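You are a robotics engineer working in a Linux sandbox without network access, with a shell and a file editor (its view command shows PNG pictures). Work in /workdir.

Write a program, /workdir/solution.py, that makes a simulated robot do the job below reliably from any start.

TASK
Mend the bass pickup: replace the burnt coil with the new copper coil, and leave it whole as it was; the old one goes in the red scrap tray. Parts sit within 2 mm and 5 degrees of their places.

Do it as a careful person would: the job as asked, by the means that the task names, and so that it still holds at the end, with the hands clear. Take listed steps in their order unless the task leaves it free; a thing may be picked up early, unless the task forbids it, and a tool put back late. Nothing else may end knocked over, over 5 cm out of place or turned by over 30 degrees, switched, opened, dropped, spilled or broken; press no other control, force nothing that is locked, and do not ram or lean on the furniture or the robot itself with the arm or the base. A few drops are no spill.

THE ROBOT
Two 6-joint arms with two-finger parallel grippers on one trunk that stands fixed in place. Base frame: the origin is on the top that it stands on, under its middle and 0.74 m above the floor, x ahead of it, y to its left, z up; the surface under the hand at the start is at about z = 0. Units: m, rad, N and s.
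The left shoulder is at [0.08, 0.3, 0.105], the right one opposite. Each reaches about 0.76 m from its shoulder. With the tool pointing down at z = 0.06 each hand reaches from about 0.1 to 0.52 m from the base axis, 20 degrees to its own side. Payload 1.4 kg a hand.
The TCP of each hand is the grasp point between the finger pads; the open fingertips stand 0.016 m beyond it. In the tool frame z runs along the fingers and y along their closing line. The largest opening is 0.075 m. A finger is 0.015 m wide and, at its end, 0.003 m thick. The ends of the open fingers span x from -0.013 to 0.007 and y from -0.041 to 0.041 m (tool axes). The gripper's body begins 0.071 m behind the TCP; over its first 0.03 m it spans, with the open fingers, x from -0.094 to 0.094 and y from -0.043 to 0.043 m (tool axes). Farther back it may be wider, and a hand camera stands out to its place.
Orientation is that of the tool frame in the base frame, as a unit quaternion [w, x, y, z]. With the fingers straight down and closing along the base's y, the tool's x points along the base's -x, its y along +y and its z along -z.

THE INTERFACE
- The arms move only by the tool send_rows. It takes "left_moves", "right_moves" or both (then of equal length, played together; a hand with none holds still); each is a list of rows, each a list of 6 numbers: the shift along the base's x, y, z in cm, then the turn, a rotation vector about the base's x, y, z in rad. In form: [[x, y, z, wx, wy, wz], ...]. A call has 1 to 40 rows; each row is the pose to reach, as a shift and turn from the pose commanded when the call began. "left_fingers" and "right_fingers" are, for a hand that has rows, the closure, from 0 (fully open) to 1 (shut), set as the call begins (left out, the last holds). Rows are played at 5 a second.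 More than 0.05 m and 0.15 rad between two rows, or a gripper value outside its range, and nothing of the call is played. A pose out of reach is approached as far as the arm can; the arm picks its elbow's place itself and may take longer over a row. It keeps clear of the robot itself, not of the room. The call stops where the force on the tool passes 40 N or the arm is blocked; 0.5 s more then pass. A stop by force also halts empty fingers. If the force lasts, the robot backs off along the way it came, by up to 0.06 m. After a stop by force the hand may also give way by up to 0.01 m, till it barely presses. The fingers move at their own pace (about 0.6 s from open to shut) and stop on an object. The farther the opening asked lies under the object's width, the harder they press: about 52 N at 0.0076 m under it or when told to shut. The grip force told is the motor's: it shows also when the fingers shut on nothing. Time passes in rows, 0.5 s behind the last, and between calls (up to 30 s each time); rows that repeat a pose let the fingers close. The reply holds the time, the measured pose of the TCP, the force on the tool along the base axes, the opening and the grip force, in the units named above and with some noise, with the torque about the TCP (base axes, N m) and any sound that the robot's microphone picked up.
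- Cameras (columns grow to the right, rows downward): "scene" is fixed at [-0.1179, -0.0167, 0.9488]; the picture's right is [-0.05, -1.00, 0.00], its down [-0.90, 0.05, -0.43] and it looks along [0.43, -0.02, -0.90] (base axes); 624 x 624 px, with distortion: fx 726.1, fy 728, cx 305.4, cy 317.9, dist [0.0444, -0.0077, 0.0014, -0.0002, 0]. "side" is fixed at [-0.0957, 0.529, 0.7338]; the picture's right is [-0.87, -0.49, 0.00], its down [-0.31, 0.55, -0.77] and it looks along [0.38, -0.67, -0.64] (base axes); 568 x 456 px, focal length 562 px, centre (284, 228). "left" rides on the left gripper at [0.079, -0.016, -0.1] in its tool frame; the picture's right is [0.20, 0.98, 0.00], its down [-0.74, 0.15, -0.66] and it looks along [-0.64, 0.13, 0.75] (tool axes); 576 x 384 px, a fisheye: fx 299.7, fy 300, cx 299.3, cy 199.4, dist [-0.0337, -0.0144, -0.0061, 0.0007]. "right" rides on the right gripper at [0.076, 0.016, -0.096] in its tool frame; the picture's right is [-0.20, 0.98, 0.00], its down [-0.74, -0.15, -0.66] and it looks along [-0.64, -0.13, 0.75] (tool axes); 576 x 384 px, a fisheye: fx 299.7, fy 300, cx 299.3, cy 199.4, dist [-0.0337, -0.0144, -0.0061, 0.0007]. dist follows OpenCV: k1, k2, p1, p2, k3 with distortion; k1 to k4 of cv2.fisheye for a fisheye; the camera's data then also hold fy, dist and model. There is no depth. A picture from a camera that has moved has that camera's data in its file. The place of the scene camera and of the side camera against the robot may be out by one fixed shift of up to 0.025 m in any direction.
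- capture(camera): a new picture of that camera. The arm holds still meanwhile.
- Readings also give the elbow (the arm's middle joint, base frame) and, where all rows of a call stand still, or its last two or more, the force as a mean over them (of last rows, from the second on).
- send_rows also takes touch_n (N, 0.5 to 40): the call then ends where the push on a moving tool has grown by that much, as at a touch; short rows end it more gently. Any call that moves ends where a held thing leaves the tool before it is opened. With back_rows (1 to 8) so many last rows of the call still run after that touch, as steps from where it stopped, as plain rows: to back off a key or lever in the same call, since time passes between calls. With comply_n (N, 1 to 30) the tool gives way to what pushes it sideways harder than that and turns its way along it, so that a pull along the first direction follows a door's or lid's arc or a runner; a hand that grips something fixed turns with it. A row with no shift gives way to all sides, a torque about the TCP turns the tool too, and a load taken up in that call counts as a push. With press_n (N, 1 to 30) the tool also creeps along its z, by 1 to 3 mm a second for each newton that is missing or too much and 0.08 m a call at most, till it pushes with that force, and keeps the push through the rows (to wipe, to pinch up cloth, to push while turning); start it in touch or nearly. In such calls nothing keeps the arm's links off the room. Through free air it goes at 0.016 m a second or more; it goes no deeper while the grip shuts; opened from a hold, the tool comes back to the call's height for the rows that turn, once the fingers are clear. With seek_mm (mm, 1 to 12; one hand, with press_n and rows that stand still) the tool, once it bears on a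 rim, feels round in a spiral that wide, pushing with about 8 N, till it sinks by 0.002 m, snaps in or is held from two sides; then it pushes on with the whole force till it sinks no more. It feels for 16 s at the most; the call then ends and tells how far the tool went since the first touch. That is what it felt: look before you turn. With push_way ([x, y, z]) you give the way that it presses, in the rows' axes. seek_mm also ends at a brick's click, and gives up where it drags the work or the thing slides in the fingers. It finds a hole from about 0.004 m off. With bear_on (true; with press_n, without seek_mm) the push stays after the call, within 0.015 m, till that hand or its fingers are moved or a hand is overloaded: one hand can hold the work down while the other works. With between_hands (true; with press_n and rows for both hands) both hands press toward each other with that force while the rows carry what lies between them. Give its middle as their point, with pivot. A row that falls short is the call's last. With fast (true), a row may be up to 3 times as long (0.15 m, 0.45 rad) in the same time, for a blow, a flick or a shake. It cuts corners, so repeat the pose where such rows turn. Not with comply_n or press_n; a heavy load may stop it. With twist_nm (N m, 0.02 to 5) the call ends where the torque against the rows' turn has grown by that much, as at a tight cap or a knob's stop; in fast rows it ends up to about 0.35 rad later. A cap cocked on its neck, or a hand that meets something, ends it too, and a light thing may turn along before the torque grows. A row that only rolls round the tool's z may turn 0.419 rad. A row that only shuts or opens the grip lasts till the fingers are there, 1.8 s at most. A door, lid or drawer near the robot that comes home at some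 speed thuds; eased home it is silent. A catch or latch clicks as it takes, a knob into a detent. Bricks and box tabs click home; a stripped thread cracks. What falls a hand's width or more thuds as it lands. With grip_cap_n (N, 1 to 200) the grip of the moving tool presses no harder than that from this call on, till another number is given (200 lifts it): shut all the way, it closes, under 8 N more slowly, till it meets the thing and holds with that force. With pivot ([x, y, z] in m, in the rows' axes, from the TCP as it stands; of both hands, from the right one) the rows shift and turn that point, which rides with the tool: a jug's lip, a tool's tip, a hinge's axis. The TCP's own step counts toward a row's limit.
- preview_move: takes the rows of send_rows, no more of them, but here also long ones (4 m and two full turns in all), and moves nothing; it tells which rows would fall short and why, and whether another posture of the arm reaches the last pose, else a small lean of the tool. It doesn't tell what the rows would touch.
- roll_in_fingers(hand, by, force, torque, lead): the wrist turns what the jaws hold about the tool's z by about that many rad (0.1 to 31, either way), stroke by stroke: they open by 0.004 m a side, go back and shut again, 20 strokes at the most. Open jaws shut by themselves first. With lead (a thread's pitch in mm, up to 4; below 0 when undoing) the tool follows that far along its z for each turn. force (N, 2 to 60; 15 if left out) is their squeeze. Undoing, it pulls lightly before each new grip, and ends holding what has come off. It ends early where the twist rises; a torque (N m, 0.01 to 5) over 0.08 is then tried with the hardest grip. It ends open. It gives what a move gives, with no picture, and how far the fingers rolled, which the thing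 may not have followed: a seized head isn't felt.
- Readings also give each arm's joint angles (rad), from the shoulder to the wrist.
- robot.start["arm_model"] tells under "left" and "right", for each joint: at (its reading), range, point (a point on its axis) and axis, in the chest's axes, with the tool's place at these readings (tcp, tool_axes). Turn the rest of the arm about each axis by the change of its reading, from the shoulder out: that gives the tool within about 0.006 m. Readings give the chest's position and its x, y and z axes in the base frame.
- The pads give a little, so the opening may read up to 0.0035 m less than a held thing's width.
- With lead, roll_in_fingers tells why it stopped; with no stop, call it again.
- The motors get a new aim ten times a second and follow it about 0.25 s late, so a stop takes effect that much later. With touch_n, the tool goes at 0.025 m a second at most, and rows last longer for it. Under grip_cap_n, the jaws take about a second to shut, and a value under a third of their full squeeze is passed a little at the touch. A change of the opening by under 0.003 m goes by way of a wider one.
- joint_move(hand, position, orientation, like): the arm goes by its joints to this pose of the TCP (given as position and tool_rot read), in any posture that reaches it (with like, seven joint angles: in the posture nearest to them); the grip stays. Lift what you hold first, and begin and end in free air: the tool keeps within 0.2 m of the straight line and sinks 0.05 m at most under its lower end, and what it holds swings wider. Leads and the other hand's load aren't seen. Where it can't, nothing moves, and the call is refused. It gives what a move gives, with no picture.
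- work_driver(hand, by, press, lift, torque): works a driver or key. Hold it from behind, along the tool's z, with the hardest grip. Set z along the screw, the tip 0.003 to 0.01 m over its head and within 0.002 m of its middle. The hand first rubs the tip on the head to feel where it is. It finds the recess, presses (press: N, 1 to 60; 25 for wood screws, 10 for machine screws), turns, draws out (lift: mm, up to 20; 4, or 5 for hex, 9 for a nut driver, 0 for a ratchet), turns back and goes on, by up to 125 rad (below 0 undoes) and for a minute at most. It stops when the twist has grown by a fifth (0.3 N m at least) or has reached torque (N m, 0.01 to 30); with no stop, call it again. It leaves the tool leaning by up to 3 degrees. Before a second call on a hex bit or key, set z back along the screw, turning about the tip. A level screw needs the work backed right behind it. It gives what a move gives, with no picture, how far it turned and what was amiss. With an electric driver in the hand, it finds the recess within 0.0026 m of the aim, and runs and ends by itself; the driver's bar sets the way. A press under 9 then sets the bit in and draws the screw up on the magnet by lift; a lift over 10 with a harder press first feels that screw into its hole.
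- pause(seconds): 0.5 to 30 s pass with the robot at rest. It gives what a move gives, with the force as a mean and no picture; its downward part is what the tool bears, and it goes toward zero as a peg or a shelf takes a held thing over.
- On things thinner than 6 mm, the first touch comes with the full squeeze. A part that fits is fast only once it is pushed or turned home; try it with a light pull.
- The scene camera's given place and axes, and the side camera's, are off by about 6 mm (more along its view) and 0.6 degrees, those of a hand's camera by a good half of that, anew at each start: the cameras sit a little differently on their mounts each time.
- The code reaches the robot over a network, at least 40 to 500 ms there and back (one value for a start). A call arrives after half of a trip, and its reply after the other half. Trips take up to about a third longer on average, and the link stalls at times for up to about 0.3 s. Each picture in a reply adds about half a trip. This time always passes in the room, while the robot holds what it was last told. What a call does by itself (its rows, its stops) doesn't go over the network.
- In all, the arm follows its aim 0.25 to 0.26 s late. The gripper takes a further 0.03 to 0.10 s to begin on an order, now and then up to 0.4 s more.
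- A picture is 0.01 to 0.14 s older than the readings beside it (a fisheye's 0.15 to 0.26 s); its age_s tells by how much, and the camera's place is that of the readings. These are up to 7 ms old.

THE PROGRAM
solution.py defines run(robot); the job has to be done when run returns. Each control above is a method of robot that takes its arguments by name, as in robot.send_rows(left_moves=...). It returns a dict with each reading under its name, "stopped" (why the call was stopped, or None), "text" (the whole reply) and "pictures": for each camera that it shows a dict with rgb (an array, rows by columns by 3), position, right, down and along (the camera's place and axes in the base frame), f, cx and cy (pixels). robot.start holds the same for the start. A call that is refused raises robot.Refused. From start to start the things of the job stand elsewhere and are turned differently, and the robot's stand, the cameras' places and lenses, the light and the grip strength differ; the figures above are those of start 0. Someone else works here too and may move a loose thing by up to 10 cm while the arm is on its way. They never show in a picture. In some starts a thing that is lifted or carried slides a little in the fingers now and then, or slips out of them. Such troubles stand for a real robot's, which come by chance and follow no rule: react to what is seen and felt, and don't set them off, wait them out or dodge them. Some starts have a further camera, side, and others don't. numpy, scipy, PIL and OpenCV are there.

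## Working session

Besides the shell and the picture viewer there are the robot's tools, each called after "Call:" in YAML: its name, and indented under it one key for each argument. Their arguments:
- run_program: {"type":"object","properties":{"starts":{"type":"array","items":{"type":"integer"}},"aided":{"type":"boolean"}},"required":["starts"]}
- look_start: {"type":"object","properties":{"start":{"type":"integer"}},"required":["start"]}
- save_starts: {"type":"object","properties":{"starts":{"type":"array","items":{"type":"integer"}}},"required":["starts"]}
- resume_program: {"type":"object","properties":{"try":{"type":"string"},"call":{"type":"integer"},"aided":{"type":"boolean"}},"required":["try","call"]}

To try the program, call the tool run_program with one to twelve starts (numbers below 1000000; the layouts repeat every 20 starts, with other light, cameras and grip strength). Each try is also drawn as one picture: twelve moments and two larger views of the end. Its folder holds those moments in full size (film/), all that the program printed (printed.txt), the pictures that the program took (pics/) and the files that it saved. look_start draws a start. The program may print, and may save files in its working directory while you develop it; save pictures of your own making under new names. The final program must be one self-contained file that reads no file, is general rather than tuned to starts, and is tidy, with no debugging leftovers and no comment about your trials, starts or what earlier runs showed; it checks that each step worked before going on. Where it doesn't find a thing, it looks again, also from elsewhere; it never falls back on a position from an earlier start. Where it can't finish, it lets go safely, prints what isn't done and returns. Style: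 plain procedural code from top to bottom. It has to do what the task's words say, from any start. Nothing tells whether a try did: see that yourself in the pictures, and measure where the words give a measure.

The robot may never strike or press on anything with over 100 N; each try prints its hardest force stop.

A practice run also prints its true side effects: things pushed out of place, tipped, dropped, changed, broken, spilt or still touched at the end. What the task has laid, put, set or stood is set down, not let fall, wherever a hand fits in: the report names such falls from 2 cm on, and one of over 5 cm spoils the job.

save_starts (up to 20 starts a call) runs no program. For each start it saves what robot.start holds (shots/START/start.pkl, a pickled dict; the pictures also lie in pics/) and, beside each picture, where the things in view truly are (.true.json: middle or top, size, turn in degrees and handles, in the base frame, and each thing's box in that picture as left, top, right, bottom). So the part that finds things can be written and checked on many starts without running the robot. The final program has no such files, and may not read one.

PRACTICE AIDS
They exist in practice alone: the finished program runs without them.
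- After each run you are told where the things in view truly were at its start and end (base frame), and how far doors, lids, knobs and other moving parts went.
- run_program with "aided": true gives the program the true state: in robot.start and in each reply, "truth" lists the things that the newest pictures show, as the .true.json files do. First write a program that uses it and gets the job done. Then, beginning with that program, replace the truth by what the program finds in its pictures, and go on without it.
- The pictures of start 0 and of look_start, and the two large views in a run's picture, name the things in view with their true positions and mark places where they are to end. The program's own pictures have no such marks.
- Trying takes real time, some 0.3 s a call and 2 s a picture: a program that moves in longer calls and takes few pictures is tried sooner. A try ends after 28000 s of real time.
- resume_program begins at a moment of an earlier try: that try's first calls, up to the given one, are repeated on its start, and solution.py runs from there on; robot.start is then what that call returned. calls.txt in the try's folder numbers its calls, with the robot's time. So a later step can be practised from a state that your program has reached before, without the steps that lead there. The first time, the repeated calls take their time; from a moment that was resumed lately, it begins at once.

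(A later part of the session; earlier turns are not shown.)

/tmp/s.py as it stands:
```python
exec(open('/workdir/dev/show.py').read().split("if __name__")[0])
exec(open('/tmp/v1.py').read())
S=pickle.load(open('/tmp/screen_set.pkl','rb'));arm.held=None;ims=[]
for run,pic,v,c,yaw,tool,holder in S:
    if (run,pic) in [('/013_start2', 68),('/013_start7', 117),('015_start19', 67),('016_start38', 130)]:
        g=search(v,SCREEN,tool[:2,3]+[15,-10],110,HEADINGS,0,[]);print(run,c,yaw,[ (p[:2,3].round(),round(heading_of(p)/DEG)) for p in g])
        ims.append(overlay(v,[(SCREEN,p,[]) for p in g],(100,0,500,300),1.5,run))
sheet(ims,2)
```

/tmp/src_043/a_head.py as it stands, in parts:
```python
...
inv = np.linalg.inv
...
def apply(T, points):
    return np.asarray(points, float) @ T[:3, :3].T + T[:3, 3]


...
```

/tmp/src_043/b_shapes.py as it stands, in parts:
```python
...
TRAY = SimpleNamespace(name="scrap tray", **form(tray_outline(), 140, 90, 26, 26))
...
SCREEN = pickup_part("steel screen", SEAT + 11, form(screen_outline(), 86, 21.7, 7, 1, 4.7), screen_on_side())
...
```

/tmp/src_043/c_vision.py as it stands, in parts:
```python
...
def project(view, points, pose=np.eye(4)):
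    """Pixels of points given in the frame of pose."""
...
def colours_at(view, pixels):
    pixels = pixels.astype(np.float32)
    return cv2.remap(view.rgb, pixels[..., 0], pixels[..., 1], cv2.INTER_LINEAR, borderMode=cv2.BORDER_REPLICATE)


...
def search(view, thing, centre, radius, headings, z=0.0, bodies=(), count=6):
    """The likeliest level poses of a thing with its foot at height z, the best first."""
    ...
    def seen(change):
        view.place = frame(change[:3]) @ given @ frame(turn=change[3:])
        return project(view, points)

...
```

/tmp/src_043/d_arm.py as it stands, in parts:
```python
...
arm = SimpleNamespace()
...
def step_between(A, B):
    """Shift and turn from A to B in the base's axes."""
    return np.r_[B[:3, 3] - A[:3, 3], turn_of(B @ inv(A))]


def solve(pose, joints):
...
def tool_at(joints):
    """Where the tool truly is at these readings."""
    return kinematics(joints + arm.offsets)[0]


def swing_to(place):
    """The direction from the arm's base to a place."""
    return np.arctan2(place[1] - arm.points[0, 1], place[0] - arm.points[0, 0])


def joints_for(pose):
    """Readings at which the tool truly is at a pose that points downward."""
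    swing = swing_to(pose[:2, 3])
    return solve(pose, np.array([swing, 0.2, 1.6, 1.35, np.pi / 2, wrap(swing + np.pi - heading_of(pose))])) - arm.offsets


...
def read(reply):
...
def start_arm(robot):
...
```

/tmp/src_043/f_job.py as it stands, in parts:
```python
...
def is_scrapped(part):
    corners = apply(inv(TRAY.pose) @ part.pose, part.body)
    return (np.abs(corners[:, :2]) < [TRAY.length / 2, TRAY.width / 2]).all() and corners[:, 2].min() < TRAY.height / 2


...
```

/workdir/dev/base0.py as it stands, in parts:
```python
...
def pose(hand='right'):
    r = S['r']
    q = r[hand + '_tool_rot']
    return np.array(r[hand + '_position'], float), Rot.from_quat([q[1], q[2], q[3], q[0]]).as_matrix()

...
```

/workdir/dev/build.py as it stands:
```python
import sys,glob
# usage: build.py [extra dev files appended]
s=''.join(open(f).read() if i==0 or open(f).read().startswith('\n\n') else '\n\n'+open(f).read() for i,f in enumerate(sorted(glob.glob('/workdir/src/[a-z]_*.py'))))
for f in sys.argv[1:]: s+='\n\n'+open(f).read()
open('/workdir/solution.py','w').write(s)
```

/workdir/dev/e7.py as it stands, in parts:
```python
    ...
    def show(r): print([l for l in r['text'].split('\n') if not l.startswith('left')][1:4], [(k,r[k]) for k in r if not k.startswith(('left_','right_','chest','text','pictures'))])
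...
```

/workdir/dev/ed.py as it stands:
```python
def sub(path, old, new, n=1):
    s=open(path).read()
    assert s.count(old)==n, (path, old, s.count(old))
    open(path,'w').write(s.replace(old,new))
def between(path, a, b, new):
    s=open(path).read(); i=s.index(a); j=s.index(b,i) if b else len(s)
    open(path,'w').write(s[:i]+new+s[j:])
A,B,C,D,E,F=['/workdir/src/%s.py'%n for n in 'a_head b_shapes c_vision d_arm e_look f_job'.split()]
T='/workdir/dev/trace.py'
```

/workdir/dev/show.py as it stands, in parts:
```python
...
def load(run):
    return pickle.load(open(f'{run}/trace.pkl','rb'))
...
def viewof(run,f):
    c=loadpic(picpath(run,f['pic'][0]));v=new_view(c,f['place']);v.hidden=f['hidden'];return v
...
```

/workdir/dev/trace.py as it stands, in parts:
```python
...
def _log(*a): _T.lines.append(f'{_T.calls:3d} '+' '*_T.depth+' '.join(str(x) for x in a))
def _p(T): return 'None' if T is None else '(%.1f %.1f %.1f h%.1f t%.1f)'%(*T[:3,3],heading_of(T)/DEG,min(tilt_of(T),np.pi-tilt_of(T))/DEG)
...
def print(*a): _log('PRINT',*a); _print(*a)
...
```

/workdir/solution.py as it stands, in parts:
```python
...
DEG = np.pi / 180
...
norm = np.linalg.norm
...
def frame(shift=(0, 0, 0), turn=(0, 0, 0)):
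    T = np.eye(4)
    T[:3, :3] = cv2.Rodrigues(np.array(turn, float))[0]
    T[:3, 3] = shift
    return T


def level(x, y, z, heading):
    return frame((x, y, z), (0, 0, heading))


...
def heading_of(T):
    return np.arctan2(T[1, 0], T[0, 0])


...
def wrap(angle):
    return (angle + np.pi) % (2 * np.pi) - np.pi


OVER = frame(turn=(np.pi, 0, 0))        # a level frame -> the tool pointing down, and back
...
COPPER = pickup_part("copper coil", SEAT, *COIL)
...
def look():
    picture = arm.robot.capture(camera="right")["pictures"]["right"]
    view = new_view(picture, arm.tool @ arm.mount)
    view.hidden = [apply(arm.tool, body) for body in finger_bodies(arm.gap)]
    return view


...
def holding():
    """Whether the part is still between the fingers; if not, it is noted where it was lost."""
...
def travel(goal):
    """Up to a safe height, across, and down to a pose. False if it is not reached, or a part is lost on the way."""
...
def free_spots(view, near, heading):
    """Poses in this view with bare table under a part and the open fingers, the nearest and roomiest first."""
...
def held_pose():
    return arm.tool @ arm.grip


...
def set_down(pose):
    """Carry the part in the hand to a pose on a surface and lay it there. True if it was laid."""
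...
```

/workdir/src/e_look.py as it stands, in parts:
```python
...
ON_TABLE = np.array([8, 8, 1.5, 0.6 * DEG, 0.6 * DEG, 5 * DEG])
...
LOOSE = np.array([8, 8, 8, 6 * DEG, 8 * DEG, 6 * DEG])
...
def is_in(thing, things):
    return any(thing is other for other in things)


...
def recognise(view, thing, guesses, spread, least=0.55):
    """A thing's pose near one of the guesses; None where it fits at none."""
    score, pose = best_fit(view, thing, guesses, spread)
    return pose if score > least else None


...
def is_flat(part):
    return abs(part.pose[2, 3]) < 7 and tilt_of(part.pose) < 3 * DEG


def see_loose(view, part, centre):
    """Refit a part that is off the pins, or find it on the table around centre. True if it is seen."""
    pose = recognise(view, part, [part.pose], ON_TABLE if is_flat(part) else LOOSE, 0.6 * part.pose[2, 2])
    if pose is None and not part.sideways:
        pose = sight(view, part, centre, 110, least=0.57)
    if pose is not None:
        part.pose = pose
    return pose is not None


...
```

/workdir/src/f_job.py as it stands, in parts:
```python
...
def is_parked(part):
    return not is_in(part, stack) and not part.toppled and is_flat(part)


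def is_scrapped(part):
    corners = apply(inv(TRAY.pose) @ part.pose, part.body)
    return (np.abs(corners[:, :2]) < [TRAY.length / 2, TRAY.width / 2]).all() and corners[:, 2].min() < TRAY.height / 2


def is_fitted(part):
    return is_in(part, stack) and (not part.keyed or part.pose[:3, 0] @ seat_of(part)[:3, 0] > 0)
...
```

View /tmp/a.png

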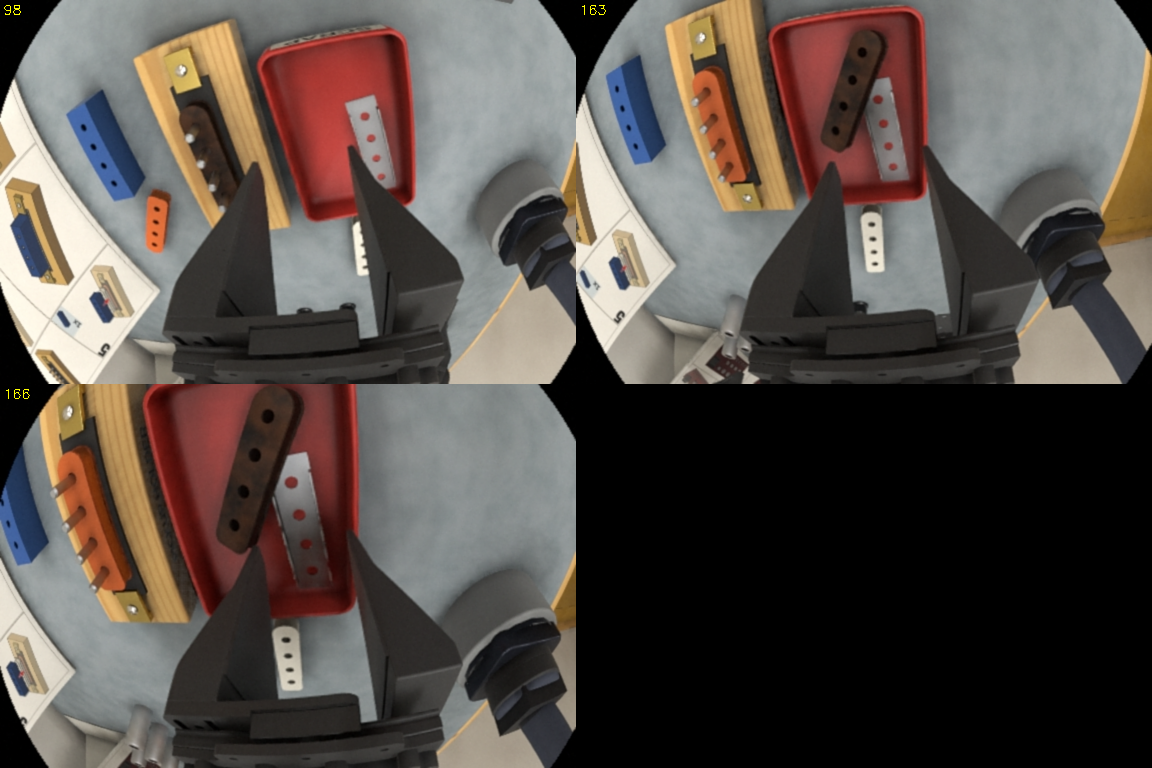

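```bash
cd /workdir && cat src/c_vision.py
```

```text
# ---------------------------------------------------------------- pictures

def given_place(picture):
    axes = np.column_stack([picture["right"], picture["down"], picture["along"]])
    return frame(np.array(picture["position"]) * 1000, Rotation.from_matrix(axes).as_rotvec())


def new_view(picture, place):
    """A picture made ready for measuring; place is the camera's pose."""
    rgb = cv2.GaussianBlur(picture["rgb"].astype(np.float32), (3, 3), 0.45)
    height, width = rgb.shape[:2]
    view = SimpleNamespace(rgb=rgb, place=place, size=np.array([width, height]),
                           focal=np.array([picture["f"], picture.get("fy", picture["f"])]),
                           centre=np.array([picture["cx"], picture["cy"]]),
                           fisheye=picture.get("model") == "fisheye",
                           dist=np.r_[picture.get("dist", []), np.zeros(5)], hidden=[])
    rows = slice(0, height // 2) if view.fisheye else slice(height // 4, 3 * height // 4)
    pixels = rgb[rows, width // 6:5 * width // 6].reshape(-1, 3)[::5] + 4
    grey = pixels[(np.abs(np.log(pixels[:, 0] / pixels[:, 2])) < 0.35) & (pixels[:, 1] > 55)]
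    view.table = np.median(grey if len(grey) > 50 else pixels, axis=0)
    return view


def project(view, points, pose=np.eye(4)):
    """Pixels of points given in the frame of pose."""
    P = apply(inv(view.place) @ pose, points)
    k = view.dist
    if view.fisheye:
        r = np.hypot(P[..., :1], P[..., 1:2]) + 1e-9
        t = np.minimum(np.arctan2(r, P[..., 2:]), 1.45)
        flat = P[..., :2] / r * t * (1 + k[0] * t**2 + k[1] * t**4 + k[2] * t**6 + k[3] * t**8)
    else:
        flat = np.clip(P[..., :2] / np.maximum(P[..., 2:], 1), -1.5, 1.5)
        x, y = flat[..., :1], flat[..., 1:]
        r2 = x * x + y * y
        flat = flat * (1 + k[0] * r2 + k[1] * r2**2 + k[4] * r2**3) + np.concatenate(
            [2 * k[2] * x * y + k[3] * (r2 + 2 * x * x), k[2] * (r2 + 2 * y * y) + 2 * k[3] * x * y], -1)
    return flat * view.focal + view.centre


def clear_at(view, pixels, bodies=()):
    """Which pixels lie in the picture and behind none of the convex bodies."""
    mask = np.zeros(view.size[::-1], np.uint8)
    for body in view.hidden + list(bodies):
        hull = cv2.convexHull(project(view, body).astype(np.float32)).round().astype(np.int32)
        cv2.fillConvexPoly(mask, hull, 1)
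        cv2.polylines(mask, [hull], True, 1, 4)
    cell = np.clip(pixels.round().astype(int), 0, view.size - 1)
    inside = ((pixels > 3) & (pixels < view.size - 4)).all(-1)
    if view.fisheye:
        inside &= norm(pixels - view.centre, axis=-1) < 0.9 * view.focal[0]
    return inside & (mask[cell[..., 1], cell[..., 0]] == 0)


def colours_at(view, pixels):
    pixels = pixels.astype(np.float32)
    return cv2.remap(view.rgb, pixels[..., 0], pixels[..., 1], cv2.INTER_LINEAR, borderMode=cv2.BORDER_REPLICATE)


def ramp(value, zero, one):
    return np.clip((value - zero) / (one - zero), 0, 1)


def likeness(view, colours, thing):
    """From 0 to 1, how much colours look like the thing (the bare table for None)."""
    relative = np.log((np.maximum(colours, 0) + 4) / view.table)
    light = relative[..., 1]
    red, blue = relative[..., 0] - light, relative[..., 2] - light
    if thing is HOLDER:
        return ramp(red - blue, 0.3, 0.5) * ramp(red, 0.55, 0.42) * ramp(light, -0.7, -0.4)
    if thing is TRAY:
        return ramp(red, 0.5, 0.75) * ramp(blue, -0.38, -0.25)
    if thing is COPPER:
        return ramp(red, 0.42, 0.56) * ramp(blue, -0.22, -0.36)
    if thing is COVER:
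        return ramp(blue - red, 0.1, 0.3)
    if thing is BURNT:
        return ramp(light, -0.45, -0.75) * ramp(red - blue, 0.08, 0.25) * ramp(red, 0.8, 0.6)
    if thing is WHITE:
        return ramp(light + 4 * (red - blue), 0.15, 0.45) * ramp(red - blue, 0.45, 0.33) * ramp(light, -0.8, -0.5)
    if thing is SCREEN:
        return ramp(red - blue, -0.03, 0.04) * ramp(red - blue, 0.4, 0.25) * ramp(light, -1.2, -0.9) * ramp(light, 0.65, 0.42)
    return ramp(np.hypot(red, blue), 0.16, 0.09) * ramp(np.abs(light + 0.08), 0.5, 0.33)


def seen_points(view, outline, pose):
    """Outline points as seen from the camera: the foot of a wall that faces it is its silhouette."""
    eye = (inv(pose) @ view.place)[:3, 3]
    points = outline[:, :3].copy()
    facing = ((eye - points) * outline[:, 3:6]).sum(1) > 0
    points[:, 2] -= outline[:, 6] * outline[:, 7] * facing
    return points, facing


def edge_offsets(view, pixels, normals, steps, reach, hue=0):
    """Distance along each normal to the nearest strong edge, and its strength; hue stresses a change of tint."""
    along = np.arange(-reach - 1, reach + 1.1, 0.5)
    tangents = normals[:, ::-1] * [-1, 1]
    at = (pixels[:, None, None] + along[:, None, None] * normals[:, None, None]
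          + np.array([-0.7, 0.7])[:, None] * tangents[:, None, None])
    profile = np.stack([map_coordinates(view.rgb[..., c], [at[..., 1], at[..., 0]], order=3, prefilter=False)
                        for c in range(3)], -1).mean(2)
    fall = (profile[:, :-2] - profile[:, 2:]) * 100 / view.table[1]
    contrast = np.hypot(norm(fall, axis=2), hue * (fall[..., 0] - fall[..., 2]))
    strength = np.where(steps.any(1)[:, None], (fall * steps[:, None]).sum(2), contrast)
    before, here, after = strength[:, :-2], strength[:, 1:-1], strength[:, 2:]
    along = along[2:-2]
    merit = np.where((here >= before) & (here > after) & (here > 0), here, 0) ** 0.7 * np.exp(-(along / reach) ** 2)
    best = np.arange(len(pixels)), merit.argmax(1)
    bend = np.minimum(before[best] - 2 * here[best] + after[best], -1e-6)
    fine = np.clip(0.25 * (before[best] - after[best]) / bend, -0.25, 0.25)
    return along[best[1]] + fine, np.where(merit[best] > 0, here[best], 0)


def measure_edges(view, thing, pose, bodies, reach):
    """Visible outline points of a thing, the pixels of their edges, the normals and the weights."""
    outline = thing.outline
    points, facing = seen_points(view, outline, pose)
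    pixels = project(view, points, pose)
    way = project(view, points + 0.1 * np.cross([0, 0, 1], outline[:, 3:6]), pose) - pixels
    normals = way[:, ::-1] * [-1, 1] / (norm(way, axis=1)[:, None] + 1e-12)
    outward = project(view, points + 0.1 * outline[:, 3:6], pose) - pixels
    normals *= np.sign((normals * outward).sum(1))[:, None]
    wall = ((project(view, points - outline[:, 6:7] * [0, 0, 1], pose) - pixels) * normals).sum(1)
    sliver = facing & (outline[:, 7] == 0) & (wall > 0.6) & (wall < 3)
    use = clear_at(view, pixels, bodies) & ~sliver
    if use.sum() < 12:
        return None
    offsets, strength = edge_offsets(view, pixels[use], normals[use], outline[use, 8:], reach, 3 if thing is SCREEN else 0)
    return points[use], pixels[use] + offsets[:, None] * normals[use], normals[use], ramp(strength, 2, 12)


def fit_pose(view, thing, pose, expected, spread, bodies=(), reaches=(5, 3, 2, 1.5)):
    """Pose at which a thing's outline lies on the picture's edges, and the share of it that does.

    spread tells how far (6 shifts and turns) the pose may lie from the expected one.
    """
    nudges = np.diag([0.02] * 3 + [0.0004] * 3)
    for reach in reaches:
        found = measure_edges(view, thing, pose, bodies, reach)
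        if found is None:
            return pose, 0.0
        points, pixels, normals, weights = found
        for _ in range(3):
            miss, *moved = [((project(view, points, pose @ frame(d[:3], d[3:])) - pixels) * normals).sum(1)
                            for d in [np.zeros(6), *nudges]]
            slope = (np.array(moved) - miss).T / nudges.diagonal()
            weight = weights / (1 + (miss / (0.3 * reach)) ** 2) ** 2 / (0.45 * reach) ** 2
            change = -np.linalg.solve(slope.T @ (slope * weight[:, None]) + np.diag(1 / spread**2),
                                      slope.T @ (weight * miss) + offset_of(expected, pose) / spread**2)
            pose = pose @ frame(change[:3], change[3:])
    good = np.exp(-(miss / 0.8) ** 4) * ramp(weights, 0, 0.2)
    return pose, float(good.sum() / max(len(good), 0.4 * len(thing.outline)))


def plan_view(view, centre, half, z, cell, bodies=()):
    """The picture laid flat on the level plane at height z: colours, and where they are valid."""
    steps = np.arange(-half, half + 1) * cell
    x, y = np.meshgrid(centre[0] + steps, centre[1] + steps)
    pixels = project(view, np.stack([x, y, np.full_like(x, z)], -1))
    return colours_at(view, pixels), clear_at(view, pixels, bodies)


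def stencil(view, thing, pose, half, cell):
    """What a thing looks like in a plan view: edge directions, and its colour against its surroundings."""
    eye, z = view.place[:3, 3], pose[2, 3] + thing.face
    points = apply(pose, seen_points(view, thing.outline, pose)[0])
    flat = eye + (points - eye) * ((z - eye[2]) / (points[:, 2] - eye[2]))[:, None]
    cells = np.clip(((flat[:, :2] - pose[:2, 3]) / cell).round().astype(int) + half, 0, 2 * half)
    angles = 2 * (np.arctan2(thing.outline[:, 4], thing.outline[:, 3]) + heading_of(pose))
    marks = np.zeros((2 * half + 1, 2 * half + 1, 3), np.float32)
    np.add.at(marks, (cells[:, 1], cells[:, 0]), np.column_stack([np.cos(angles), np.sin(angles), 0 * angles]))
    marks /= len(cells)
    steps = np.arange(-half, half + 1) * cell
    x, y = np.abs(np.tensordot(pose[:2, :2].T, np.meshgrid(steps, steps), 1))
    beyond = np.maximum(x - thing.length / 2, y - thing.width / 2)
    inner, outer = beyond < -1.5, (beyond > 1.5) & (beyond < 8)
    if thing is HOLDER:
        inner &= (x > 58) | (y > 15)
    marks[..., 2] = inner / inner.sum() - 0.5 * outer / outer.sum()
    return marks


def search(view, thing, centre, radius, headings, z=0.0, bodies=(), count=6):
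    """The likeliest level poses of a thing with its foot at height z, the best first."""
    cell = 1.0 if view.fisheye and radius < 60 else 1.6
    half, free = int((np.hypot(thing.length, thing.width) / 2 + 12) / cell), int(radius / cell) + 1
    colours, valid = plan_view(view, centre, half + free, z + thing.face, cell, bodies)
    logs = cv2.GaussianBlur(np.log(colours + 25), (0, 0), 0.7)
    gx, gy = cv2.Sobel(logs, -1, 1, 0) / 8, cv2.Sobel(logs, -1, 0, 1) / 8
    cos2, sin2, power = (gx * gx - gy * gy).sum(2), (2 * gx * gy).sum(2), (gx * gx + gy * gy).sum(2)
    layers = np.dstack([cos2 / (power + 0.0015), sin2 / (power + 0.0015), likeness(view, colours, thing)])
    layers = cv2.GaussianBlur((layers * valid[..., None]).astype(np.float32), (0, 0), 0.7)
    scores = np.array([cv2.matchTemplate(layers, stencil(view, thing, level(*centre[:2], z, heading), half, cell),
                                         cv2.TM_CCORR) for heading in headings])
    best, which = scores.max(0), scores.argmax(0)
    poses = []
    for _ in range(count):
        row, column = np.unravel_index(best.argmax(), best.shape)
        if best[row, column] > 0.2:
            poses.append(level(centre[0] + (column - free) * cell, centre[1] + (row - free) * cell,
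                               z, headings[which[row, column]]))
        cv2.circle(best, (int(column), int(row)), int(max(4, radius / 8) / cell), -1, -1)
    return poses


def colour_share(view, thing, pose, bodies=()):
    """How much of the visible top of a thing has its colour."""
    y = 0.36 * thing.width if thing is HOLDER else 0.27 * thing.width
    points = [[(x, side * y, thing.face) for x in np.linspace(-0.44, 0.44, 19) * thing.length] for side in (1, -1)]
    pixels = project(view, points, pose)
    clear = clear_at(view, pixels, bodies)
    return float(likeness(view, colours_at(view, pixels), thing)[clear].mean()) if clear.sum() > 5 else 0.0


def shows_holes(view, pose, lines):
    """Whether a part's row of dark holes is seen along one of the lines (y, z) in the frame of pose."""
    along = np.arange(-38, 39.0)
    points = [[(x + shift, y, z) for x in along] for shift in range(-6, 7, 2) for y, z in lines]
    light = colours_at(view, project(view, points, pose)).sum(-1)
    return (np.corrcoef(np.abs(along[:, None] - HOLES).min(1) < 3, light)[0, 1:] < -0.55).any()


def fit_mount(view, gap, given):
    """The hand camera's true pose on the tool, from the fingers' silhouettes, and the share that fits."""
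    points, ways = map(np.vstack, zip(finger_points(1, gap), finger_points(-1, gap)))
    view.place = given
    pixels = project(view, points)
    way = project(view, points + 0.1 * ways) - pixels
    normals = way[:, ::-1] * [-1, 1] / norm(way, axis=1)[:, None]
    gy, gx = np.gradient(cv2.GaussianBlur(np.log(view.rgb.mean(2) + 10), (0, 0), 2))
    shifts = np.stack(np.meshgrid(*[np.arange(-15, 15.1, 1.2)] * 3), -1).reshape(-1, 3)
    u, v = np.clip(project(view, points[::2] - shifts[:, None]).round().astype(int), 0, view.size - 1).T
    rise = np.clip(gx[v, u] * normals[::2, :1] + gy[v, u] * normals[::2, 1:], -0.05, 0.08).mean(0)
    change = np.r_[shifts[rise.argmax()], 0, 0, 0]
    spread = np.array([5, 5, 5, 0.2 * DEG, 0.2 * DEG, 0.2 * DEG])

    def seen(change):
        view.place = frame(change[:3]) @ given @ frame(turn=change[3:])
        return project(view, points)

    for reach in (5, 3, 2):
        pixels = seen(change)
        offsets, strength = edge_offsets(view, pixels, normals, np.full(points.shape, -0.58), reach)
        pixels += offsets[:, None] * normals
        weights = ramp(strength, 2, 12)
        change = least_squares(lambda c: np.r_[((seen(c) - pixels) * normals).sum(1) * weights / 0.4, c / spread],
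                               change, loss="soft_l1", x_scale=spread).x
    miss = ((seen(change) - pixels) * normals).sum(1)
    return view.place, float(np.mean((np.abs(miss) < 0.7) & (weights > 0.1)))
```

```bash
cd /workdir && cat > /tmp/col.py <<'E'
import sys
sys.argv=['x']
src=open('/workdir/dev/show.py').read().split("if __name__")[0]
exec(src)
run='/workdir/runs/047_start171';F=load(run)
for n in (98,163,166):
    f=[f for f in F if f['pic'][0]==n and f['thing']=='steel screen' and f['pose'] is not None and not f['toppled']][0]
    v=viewof(run,f);thing=SCREEN
    y=0.27*thing.width
    pts=[[(x,s*y,thing.face) for x in np.linspace(-0.44,0.44,19)*thing.length] for s in (1,-1)]
    px=project(v,pts,f['pose']);c=colours_at(v,px)
    rel=np.log((np.maximum(c,0)+4)/v.table);l=rel[...,1];r=rel[...,0]-l;b=rel[...,2]-l
    print(n,v.table);print(np.round(l[0],2));print(np.round((r-b)[0],2));print(np.round(l[1],2));print(np.round((r-b)[1],2))
E
python3 /tmp/col.py; cat src/b_shapes.py | sed -n 1,180p | grep -n "TRAY" 
```

```text
98 [140.99 143.81 143.01]
[ 0.21  0.19  0.14  0.12  0.14  0.14  0.11  0.08  0.09  0.08  0.08  0.06  0.04  0.05  0.04  0.02 -0.01 -0.07 -0.14]
[0.02 0.03 0.03 0.03 0.04 0.03 0.04 0.05 0.04 0.04 0.05 0.06 0.06 0.05 0.06 0.07 0.08 0.08 0.1 ]
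[ 0.2   0.18  0.15  0.15  0.16  0.16  0.14  0.13  0.13  0.14  0.14  0.12  0.12  0.13  0.13 -0.04 -0.58 -1.13 -1.05]
[0.03 0.03 0.03 0.03 0.03 0.03 0.04 0.04 0.04 0.03 0.03 0.04 0.04 0.04 0.05 0.05 0.09 0.15 0.14]
163 [142.4  148.27 147.92]
[-0.05 -0.08 -0.15 -0.2  -0.2  -0.2  -0.19 -0.16 -0.13 -0.12 -0.12 -0.1  -0.1  -0.09 -0.07 -0.1  -0.12 -0.17 -0.26]
[0.05 0.05 0.06 0.08 0.07 0.08 0.08 0.06 0.07 0.08 0.08 0.08 0.09 0.1  0.09 0.09 0.1  0.1  0.12]
[-1.62 -1.78 -0.7  -0.59 -0.65 -0.51 -0.47 -0.41 -0.37 -0.33 -0.29 -0.23 -0.19 -0.19 -0.16 -0.16 -0.18 -0.27 -0.39]
[0.59 0.59 0.1  0.08 0.1  0.1  0.1  0.1  0.1  0.09 0.09 0.08 0.1  0.09 0.09 0.09 0.1  0.11 0.14]
166 [136.08 141.92 141.92]
[ 0.21  0.15  0.09  0.01 -0.07 -0.15 -0.24 -0.41 -0.55 -0.67 -0.87 -1.07 -1.1  -1.13 -1.19 -1.04 -1.14 -1.16 -1.38]
[0.05 0.05 0.05 0.04 0.05 0.05 0.06 0.08 0.1  0.16 0.2  0.33 0.38 0.4  0.45 0.4  0.46 0.5  0.67]
[-1.94 -1.37 -0.04 -0.11 -0.14 -0.21 -0.35 -0.49 -0.53 -0.63 -0.77 -0.86 -0.9  -0.92 -1.04 -1.13 -1.2  -1.25 -1.39]
[0.71 0.46 0.03 0.04 0.04 0.05 0.07 0.09 0.1  0.11 0.15 0.19 0.2  0.26 0.34 0.38 0.47 0.52 0.61]
9:TRAY_FLOOR = 4.0
135:TRAY = SimpleNamespace(name="scrap tray", **form(tray_outline(), 140, 90, 26, 26))
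147:TRAY_BODIES = [box_points(-70, 70, 45, 0, TRAY_FLOOR)] + [
```

```bash
cd /workdir && rm -rf /tmp/src_047 && cp -r src /tmp/src_047 && python3 - <<'E'
exec(open('dev/ed.py').read())
between(D,'def joints_for(pose):','def read(reply):','''def joints_for(pose):
    """Readings at which the tool truly is at a pose that points downward, leaning out where the wrist is at its end."""
    swing = swing_to(pose[:2, 3])
    joints = np.array([swing, 0.2, 1.6, 1.35, np.pi / 2, wrap(swing + np.pi - heading_of(pose))])
    for lean in np.arange(31) * DEG:
        outward = frame(pose[:3, 3], lean * np.array([np.sin(swing), -np.cos(swing), 0])) @ frame(-pose[:3, 3])
        leaning = solve(outward @ pose, joints)
        if leaning[3] - arm.offsets[3] < arm.limits[3, 1] - 0.04:
            break
    return leaning - arm.offsets


def reachable(pose, margin=0):
    joints = joints_for(pose)
    miss = step_between(tool_at(joints), pose)
    return (norm(miss[:3]) < 0.1 and norm(miss[3:]) < 8.5 * DEG
            and (joints > arm.limits[:, 0] + margin).all() and (joints < arm.limits[:, 1] - margin).all())


''')
E
sed -n 44,68p src/d_arm.py; python3 dev/build.py; cat > /tmp/reach.py <<'E'
import pickle,glob,numpy as np,sys,time
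sys.path.insert(0,'/workdir')
from types import SimpleNamespace
import solution as S
s=pickle.load(open(glob.glob('/workdir/shots/*/start.pkl')[0],'rb'))
S.start_arm(SimpleNamespace(start=s))
for z in (15,30,60,90,115,140):
    out=[]
    for r in range(340,620,30):
        P=S.frame((60+r,-300,z))@S.level(0,0,0,np.pi/2)@S.OVER
        t=time.time();j=S.joints_for(P);m=S.step_between(S.tool_at(j),P)
        out.append('%d:%.0f/%.0f%s(%dms)'%(r,np.linalg.norm(m[:3]),np.linalg.norm(m[3:])/S.DEG,'+' if S.reachable(P) else '-',(time.time()-t)*500))
    print(z,*out)
E
python3 /tmp/reach.py
```

```text
    return np.arctan2(place[1] - arm.points[0, 1], place[0] - arm.points[0, 0])


def joints_for(pose):
    """Readings at which the tool truly is at a pose that points downward, leaning out where the wrist is at its end."""
    swing = swing_to(pose[:2, 3])
    joints = np.array([swing, 0.2, 1.6, 1.35, np.pi / 2, wrap(swing + np.pi - heading_of(pose))])
    for lean in np.arange(31) * DEG:
        outward = frame(pose[:3, 3], lean * np.array([np.sin(swing), -np.cos(swing), 0])) @ frame(-pose[:3, 3])
        leaning = solve(outward @ pose, joints)
        if leaning[3] - arm.offsets[3] < arm.limits[3, 1] - 0.04:
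            break
    return leaning - arm.offsets


def reachable(pose, margin=0):
    joints = joints_for(pose)
    miss = step_between(tool_at(joints), pose)
    return (norm(miss[:3]) < 0.1 and norm(miss[3:]) < 8.5 * DEG
            and (joints > arm.limits[:, 0] + margin).all() and (joints < arm.limits[:, 1] - margin).all())


def read(reply):
    w, x, y, z = reply["right_tool_rot"]
    pose = frame(np.array(reply["right_position"]) * 1000, Rotation.from_quat([x, y, z, w]).as_rotvec())
15 340:0/0+(1ms) 370:0/0+(1ms) 400:0/0+(1ms) 430:0/0+(1ms) 460:0/0+(1ms) 490:0/0+(1ms) 520:0/3+(21ms) 550:32/2-(25ms) 580:61/2-(25ms) 610:90/2-(25ms)
30 340:0/0+(1ms) 370:0/0+(1ms) 400:0/0+(1ms) 430:0/0+(1ms) 460:0/0+(1ms) 490:0/0+(2ms) 520:0/5+(37ms) 550:28/4-(41ms) 580:56/4-(42ms) 610:85/4-(41ms)
60 340:0/0+(1ms) 370:0/0+(1ms) 400:0/0+(1ms) 430:0/0+(1ms) 460:0/0+(1ms) 490:0/3+(8ms) 520:0/7+(54ms) 550:17/9-(83ms) 580:49/8-(75ms) 610:78/8-(75ms)
90 340:0/0+(1ms) 370:0/0+(1ms) 400:0/0+(1ms) 430:0/0+(2ms) 460:0/2+(5ms) 490:0/6+(27ms) 520:0/11-(80ms) 550:11/13-(116ms) 580:43/12-(107ms) 610:76/11-(99ms)
115 340:0/0+(1ms) 370:0/0+(1ms) 400:0/0+(1ms) 430:0/2+(4ms) 460:0/5+(10ms) 490:0/9-(52ms) 520:0/13-(104ms) 550:10/16-(140ms) 580:41/15-(133ms) 610:74/14-(124ms)
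140 340:0/0+(1ms) 370:0/1+(2ms) 400:0/3+(6ms) 430:0/6+(10ms) 460:0/9-(31ms) 490:0/12-(82ms) 520:0/16-(133ms) 550:9/19-(171ms) 580:44/17-(230ms) 610:77/15-(174ms)
```

```bash
cd /workdir && python3 - <<'E'
exec(open('dev/ed.py').read())
sub(F,'''def is_scrapped(part):
    corners = apply(inv(TRAY.pose) @ part.pose, part.body)
    return (np.abs(corners[:, :2]) < [TRAY.length / 2, TRAY.width / 2]).all() and corners[:, 2].min() < TRAY.height / 2


''','')
sub(F,"    return not is_in(part, stack) and not part.toppled and is_flat(part)","    return not is_in(part, stack) and not part.toppled and is_flat(part) and not is_in_tray(part)")
sub(E,'''def see_loose(view, part, centre):
    """Refit a part that is off the pins, or find it on the table around centre. True if it is seen."""
    pose = recognise(view, part, [part.pose], ON_TABLE if is_flat(part) else LOOSE, 0.6 * part.pose[2, 2])
''','''def is_in_tray(part):
    corners = apply(inv(TRAY.pose) @ part.pose, part.body)
    return (np.abs(corners[:, :2]) < [TRAY.length / 2, TRAY.width / 2]).all() and corners[:, 2].min() < TRAY.height / 2


def see_loose(view, part, centre):
    """Refit a part that is off the pins, or find it on the table around centre. True if it is seen."""
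    least = 0.4 if part is SCREEN and is_in_tray(part) else 0.6         # steel mirrors the tray's colour
    pose = recognise(view, part, [part.pose], ON_TABLE if is_flat(part) else LOOSE, least * part.pose[2, 2])
''')
s=open(F).read().replace('is_scrapped','is_in_tray');open(F,'w').write(s)
E
grep -n "is_scrapped\|is_in_tray" src/*.py dev/*.py | cut -c1-150
```

```text
src/e_look.py:290:def is_in_tray(part):
src/e_look.py:297:    least = 0.4 if part is SCREEN and is_in_tray(part) else 0.6         # steel mirrors the tray's colour
src/f_job.py:356:    return not is_in(part, stack) and not part.toppled and is_flat(part) and not is_in_tray(part)
src/f_job.py:405:    steps += [(BURNT, scrap, is_in_tray, "lay the burnt coil in the scrap tray")]
src/f_job.py:407:    steps += [(BURNT, scrap, is_in_tray, "see that the burnt coil is still in the tray")]
```

Call:
save_starts:
  starts: [179,171]

```text
shots/179: start.pkl, pics/000_scene.true.json, pics/000_right.true.json, pics/000_left.true.json, pics/000_side.true.json
shots/171: start.pkl, pics/000_scene.true.json, pics/000_right.true.json, pics/000_left.true.json, pics/000_side.true.json
```

```bash
cd /workdir && python3 dev/mkresume.py 047_start179 260 cover fit,is_fitted && python3 dev/build.py dev/trace.py dev/resume.py && sed -n 258,261p runs/047_start179/calls.txt
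```

```text
258 501.9 s preview_move
259 504.5 s send_rows
260 504.6 s capture
261 508.1 s send_rows
```

Call:
resume_program:
  try: "047_start179"
  call: 260
  aided: true

```text
start 179: the program ran to its end; ended at 612 s after 42 calls; force stops 0; side effects: none; picture: runs/049_start179/film.png
truly, at the start (base frame, m): copper coil middle [0.217, -0.125, 0.006], turned 109.0 degrees; white taped coil middle [0.319, -0.115, 0.044], turned -90.0 degrees; blue pickup cover middle [0.319, -0.115, 0.039], turned -90.0 degrees; scrap top [0.334, -0.275, 0.004], turned 0.0 degrees; valve shield middle [0.429, 0.219, 0.03], turned -90.0 degrees; valve shield middle [0.429, 0.275, 0.03], turned -90.0 degrees; valve shield middle [0.429, 0.163, 0.03], turned -90.0 degrees; red fuse cap middle [0.369, 0.163, 0.01], turned -90.0 degrees; green pilot jewel middle [0.369, 0.275, 0.009], turned -90.0 degrees; red scrap tray middle [0.334, -0.275, 0.013], turned 0.0 degrees; pointer knob middle [0.309, 0.219, 0.008], turned -145.0 degrees; valve shield middle [0.489, 0.275, 0.03], turned -90.0 degrees; pointer knob middle [0.309, 0.275, 0.008], turned -100.0 degrees; pointer knob middle [0.309, 0.163, 0.008], turned -60.0 degrees; red patch plug middle [0.36, -0.422, 0.007], turned -90.0 degrees; pointer knob middle [0.249, 0.219, 0.008], turned -125.0 degrees
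truly, at the end (base frame, m): copper coil middle [0.319, -0.115, 0.031], turned -90.0 degrees; blue pickup cover middle [0.319, -0.115, 0.039], turned -90.0 degrees; burnt coil middle [0.331, -0.276, 0.01], turned 179.0 degrees; scrap top [0.334, -0.275, 0.004], turned 0.0 degrees; valve shield middle [0.429, 0.219, 0.03], turned -90.0 degrees; valve shield middle [0.429, 0.275, 0.03], turned -90.0 degrees; valve shield middle [0.429, 0.163, 0.03], turned -90.0 degrees; red fuse cap middle [0.369, 0.163, 0.01], turned -90.0 degrees; green pilot jewel middle [0.369, 0.275, 0.009], turned -90.0 degrees; pointer knob middle [0.309, 0.219, 0.008], turned -145.0 degrees; valve shield middle [0.489, 0.275, 0.03], turned -90.0 degrees; pointer knob middle [0.309, 0.275, 0.008], turned -100.0 degrees; pointer knob middle [0.309, 0.163, 0.008], turned -60.0 degrees; red scrap tray middle [0.334, -0.275, 0.013], turned 0.0 degrees; pointer knob middle [0.249, 0.219, 0.008], turned -125.0 degrees; pointer knob middle [0.249, 0.275, 0.008], turned -70.0 degrees
done
```

```bash
cd /workdir && cut -c1-170 runs/049_start179/trace.txt | head -50; python3 dev/mkresume.py 047_start171 95 "steel screen" && python3 dev/build.py dev/trace.py dev/resume.py
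```

```text
  2 fingers 46 -> 46.2
  2 > locate cover
  3  see cover pic 3 None 27/0  true [443, -97, 14] -90.0 0
  3  see cover* pic 3 None 25/0  true [443, -97, 14] -90.0 0
  3  see cover** pic 3 None 10/0  true [443, -97, 14] -90.0 0
  4  move (425.8 -172.7 95.0 h-89.0 t0.0) [-1.43 -1.53 -10.51 | -0.8 -0.3 -0.5] gap 46.2 t 510
  5  see cover pic 5 None 22/0  true [443, -97, 14] -90.0 0
  5  see cover* pic 5 None 22/0  true [443, -97, 14] -90.0 0
  5  see cover** pic 5 None 10/0  true [443, -97, 14] -90.0 0
  5  see cover pic 5 (464.1 -94.9 -1.5 h90.0 t0.2) 55/100 47/100 29/84  true [443, -97, 14] -90.0 0
  5  see cover* pic 5 (464.1 -108.4 0.2 h90.8 t0.0) 37/100 45/66 32/89  true [443, -97, 14] -90.0 0
  5  see cover** pic 5 (461.6 -113.8 0.2 h90.9 t0.0) 61/100 55/90 28/75  true [443, -97, 14] -90.0 0
  5  see cover pic 5 (460.8 -103.8 2.0 h93.3 t10.8) 54/100 54/100 47/100  true [443, -97, 14] -90.0 0
  5  see cover* pic 5 (472.6 -119.8 11.2 h87.0 t27.5) 71/100 64/100 55/100  true [443, -97, 14] -90.0 0
  5  see cover** pic 5 (460.2 -114.8 3.5 h91.0 t1.4) 62/100 56/100 55/100  true [443, -97, 14] -90.0 0
  6  move (405.9 -132.0 95.0 h141.0 t0.0) [5.29 2.64 -9.15 | -1.3 -0.9 -0.2] gap 46.2 t 521
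  7  see cover pic 7 None 18/0  true [443, -97, 14] -90.0 0
  7  see cover* pic 7 None 21/0  true [443, -97, 14] -90.0 0
  7  see cover** pic 7 None 11/0  true [443, -97, 14] -90.0 0
  7  see cover pic 7 (469.7 -92.2 -0.9 h90.3 t0.3) 95/100 59/96 57/84  true [443, -97, 14] -90.0 0
  7  see cover* pic 7 (471.3 -91.8 -2.6 h90.2 t1.4) 96/100 80/94 73/100  true [443, -97, 14] -90.0 0
  7  see cover** pic 7 (451.5 -92.6 0.1 h90.2 t0.0) 40/97 35/84 26/100  true [443, -97, 14] -90.0 0
  7 > bring cover fit is_fitted
  7  > take cover
  8   fingers 46 -> 46.2
  9   move (469.8 -117.2 95.0 h-89.7 t0.0) [-1.31 -3.98 -8.15 | 3.7 2.5 -0.2] gap 46.2 t 529
 10   see cover pic 10 (472.0 -92.2 -0.5 h90.8 t0.1) 92/100  true [443, -97, 14] -90.0 0
 10   > choose_grip cover
 11   < choose_grip (array([[  0.01,   1.  ,   0.  , 472.  ]
 12   move (472.0 -92.2 63.0 h-89.2 t0.0) [-1.62 -2.21 -2.55 | 2.8 2.1 -0.2] gap 46.2 t 532
 13   see cover pic 13 (473.2 -92.9 -0.2 h90.4 t0.1) 92/100  true [443, -97, 14] -90.0 0
 14   move (473.2 -92.9 49.3 h-89.6 t0.0) [0.12 -2.20 -2.59 | 1.8 1.1 -0.0] gap 46.2 t 534
 15   sway [-1.83 -2.10 -2.92 | 1.8 1.4 0.1] F [-2.4, -2.1, -0.7]
 16   sway [0.34 0.10 -3.21 | 2.5 0.9 -0.1] F [-0.3, -0.4, 0.2]
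 17   move (473.2 -92.9 27.3 h-89.6 t0.0) [0.64 -0.55 1.87 | -0.2 0.5 0.2] gap 46.2 t 543
 18   sway [0.92 -0.28 2.29 | 0.1 0.3 0.1] F [-3.5, -1.6, 0.1]
 19   sway [0.39 -0.75 -0.29 | -0.1 -0.0 -0.2] F [-4.5, -2.7, -1.7]
 20   fingers 0 -> 26.3
 21   move (473.2 -92.9 65.6 h-89.6 t0.0) [2.37 -2.45 -13.61 | 2.1 0.7 0.0] gap 26.3 t 555
 22   see cover pic 22 (471.7 -93.4 24.6 h90.5 t2.1)   grip[-1.54 -0.00 -27.44 | -0.2 0.2 0.0] true [443, -99, 39] -90.0 2
 22  > fit view
 23   move (346.4 -113.4 84.5 h-89.5 t0.3) [-1.21 0.53 -3.22 | -0.2 -0.1 -0.2] gap 26.3 t 559
 23   > line_up 55.0
 24    see holder pic 24 (345.9 -110.8 -0.4 h-89.4 t0.1) 95/100  
 24    see cover pic 24 (346.9 -110.8 53.8 h90.1 t0.2)  rel[-0.02 1.09 54.22 | -0.3 -0.1 -0.5] grip[-1.51 -0.05 -27.41 | -0.2 0.1 -0.1] true [319, -115, 68] -90.0 0
 25    sway [-0.79 0.43 -2.61 | -0.3 -0.3 0.0] F [1.0, 0.1, 0.0]
 26    sway [0.66 0.34 -1.17 | -0.0 0.1 0.0] F [1.1, 0.7, -0.9]
 27    sway [0.33 -0.31 -0.68 | -0.2 -0.1 0.0] F [0.1, -0.5, -0.8]
 28    see holder pic 28 (346.5 -111.4 0.1 h-89.4 t0.0) 92/100  
 28    see cover pic 28 (345.4 -111.3 54.0 h90.6 t0.1)  rel[-0.17 -1.06 53.90 | -0.1 -0.1 0.1] grip[-1.48 -0.04 -27.36 | -0.1 0.1 -0.0] true [317, -115, 68] -90.0 0
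```

Call:
resume_program:
  try: "047_start171"
  call: 95
  aided: true

```text
start 171: the program ran to its end; ended at 244 s after 31 calls; force stops 0; side effects: none; picture: runs/050_start171/film.png
truly, at the start (base frame, m): copper coil middle [0.372, -0.041, 0.006], turned 55.0 degrees; white taped coil middle [0.269, -0.115, 0.044], turned -90.0 degrees; blue pickup cover middle [0.269, -0.115, 0.039], turned -90.0 degrees; scrap top [0.177, -0.107, 0.004], turned 92.0 degrees; valve shield middle [0.379, 0.275, 0.03], turned -90.0 degrees; valve shield middle [0.439, 0.275, 0.03], turned -90.0 degrees; valve shield middle [0.379, 0.219, 0.03], turned -90.0 degrees; green pilot jewel middle [0.319, 0.275, 0.009], turned -90.0 degrees; valve shield middle [0.379, 0.163, 0.03], turned -90.0 degrees; pointer knob middle [0.259, 0.275, 0.008], turned -100.0 degrees; red fuse cap middle [0.319, 0.163, 0.01], turned -90.0 degrees; pointer knob middle [0.259, 0.219, 0.008], turned -145.0 degrees; red patch plug middle [0.31, -0.422, 0.007], turned -90.0 degrees; pointer knob middle [0.259, 0.163, 0.008], turned -60.0 degrees; pointer knob middle [0.199, 0.275, 0.008], turned -70.0 degrees; red patch plug middle [0.31, -0.464, 0.007], turned -90.0 degrees
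truly, at the end (base frame, m): copper coil middle [0.372, -0.041, 0.006], turned 55.0 degrees; steel screen middle [0.249, 0.042, 0.004], turned -91.0 degrees; white taped coil middle [0.173, 0.026, 0.007], turned -90.0 degrees; blue pickup cover middle [0.37, -0.141, 0.014], turned -90.0 degrees; burnt coil middle [0.269, -0.115, 0.031], turned -90.0 degrees; scrap top [0.177, -0.107, 0.004], turned 92.0 degrees; valve shield middle [0.379, 0.275, 0.03], turned -90.0 degrees; valve shield middle [0.439, 0.275, 0.03], turned -90.0 degrees; valve shield middle [0.379, 0.219, 0.03], turned -90.0 degrees; pointer knob middle [0.259, 0.163, 0.008], turned -60.0 degrees; green pilot jewel middle [0.319, 0.275, 0.009], turned -90.0 degrees; red fuse cap middle [0.319, 0.163, 0.01], turned -90.0 degrees; pointer knob middle [0.199, 0.163, 0.008], turned -40.0 degrees; valve shield middle [0.379, 0.163, 0.03], turned -90.0 degrees; pointer knob middle [0.259, 0.275, 0.008], turned -100.0 degrees; red scrap tray middle [0.177, -0.107, 0.013], turned 92.0 degrees
done
```

```bash
cd /workdir && python3 - <<'E'
import glob,re,numpy as np
R=[]
for f in sorted(glob.glob('runs/04[03]_*/trace.txt')):
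    t=open(f).read()
    cur=None
    for l in t.split('\n'):
        m=re.search(r'> bring (\w+)',l)
        if m: cur=m.group(1)
        m=re.search(r'> set_down \((\S+) (\S+) (\S+) h(\S+)',l)
        if m and cur!='burnt':
            x,y=float(m.group(1)),float(m.group(2));R.append((cur,x,y,np.hypot(x-60,y+300),float(m.group(4))))
for c in ('cover','white','steel','copper'):
    r=np.array([a[3] for a in R if a[0]==c]);print(c,len(r),np.percentile(r,[0,25,50,75,90,100]).round())
print([(a[0],round(a[1]),round(a[2]),round(a[3])) for a in R if a[3]>400])
E
```

```text
cover 24 [191. 236. 346. 360. 371. 401.]
white 24 [192. 226. 338. 386. 412. 418.]
steel 24 [190. 273. 349. 409. 426. 438.]
copper 8 [193. 297. 337. 398. 403. 408.]
[('steel', 356, -12, 413), ('cover', 440, -173, 401), ('white', 455, -165, 418), ('steel', 358, -15, 413), ('white', 352, -26, 401), ('copper', 323, 12, 408), ('steel', 385, -14, 432), ('white', 372, -22, 418), ('steel', 351, -22, 402), ('steel', 371, -4, 429), ('steel', 475, -161, 438), ('steel', 373, -24, 417), ('steel', 357, -19, 408), ('white', 355, -27, 402), ('copper', 287, 30, 401), ('white', 456, -172, 416)]
```

```bash
cd /workdir && cat > dev/far.py <<'E'
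# dev: lay parked parts far out with a random heading, then spoil their noted place
_rng=np.random.default_rng(int(abs(hash(str(np.random.rand())))%10000))
_la=lay_aside; _done=set()
def _far(view):
    part=arm.held
    if part.name in _done or part is COPPER: return _la(view)
    _done.add(part.name)
    for a in _rng.permutation([15,30,45]):
        near=arm.points[0,:2]+470*np.array([np.cos(a*DEG),np.sin(a*DEG)])
        travel(level(*(arm.points[0,:2]+390*np.array([np.cos(a*DEG),np.sin(a*DEG)])),100,a*DEG+np.pi/2*0-np.pi/2)@OVER)
        if not holding(): return False
        v=look()
        for turn in _rng.uniform(-50,50,3)*DEG:
            for spot in free_spots(v,near,heading_of(held_pose())+turn)[:1500]:
                r=norm(spot[:2,3]-arm.points[0,:2])
                if 462<r<505 and reachable(spot@inv(arm.grip)):
                    _log('INJECT far',part.name,_p(spot),'r %.0f'%r)
                    return set_down(spot)
    return _la(look())
_park=park
def park(view,lay=None): return _park(view,lay or _far)
park.__name__='park'
_br=bring
def bring(part,put,is_there):
    if put is fit and part is not COPPER and not is_in(part,stack):
        d=arm.points[0,:2]-part.pose[:2,3]; part.pose=frame((*(50*d/norm(d)),0))@part.pose
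    return _br(part,put,is_there)
E
python3 dev/build.py dev/trace.py dev/far.py && tail -5 solution.py
```

```text
_br=bring
def bring(part,put,is_there):
    if put is fit and part is not COPPER and not is_in(part,stack):
        d=arm.points[0,:2]-part.pose[:2,3]; part.pose=frame((*(50*d/norm(d)),0))@part.pose
    return _br(part,put,is_there)
```

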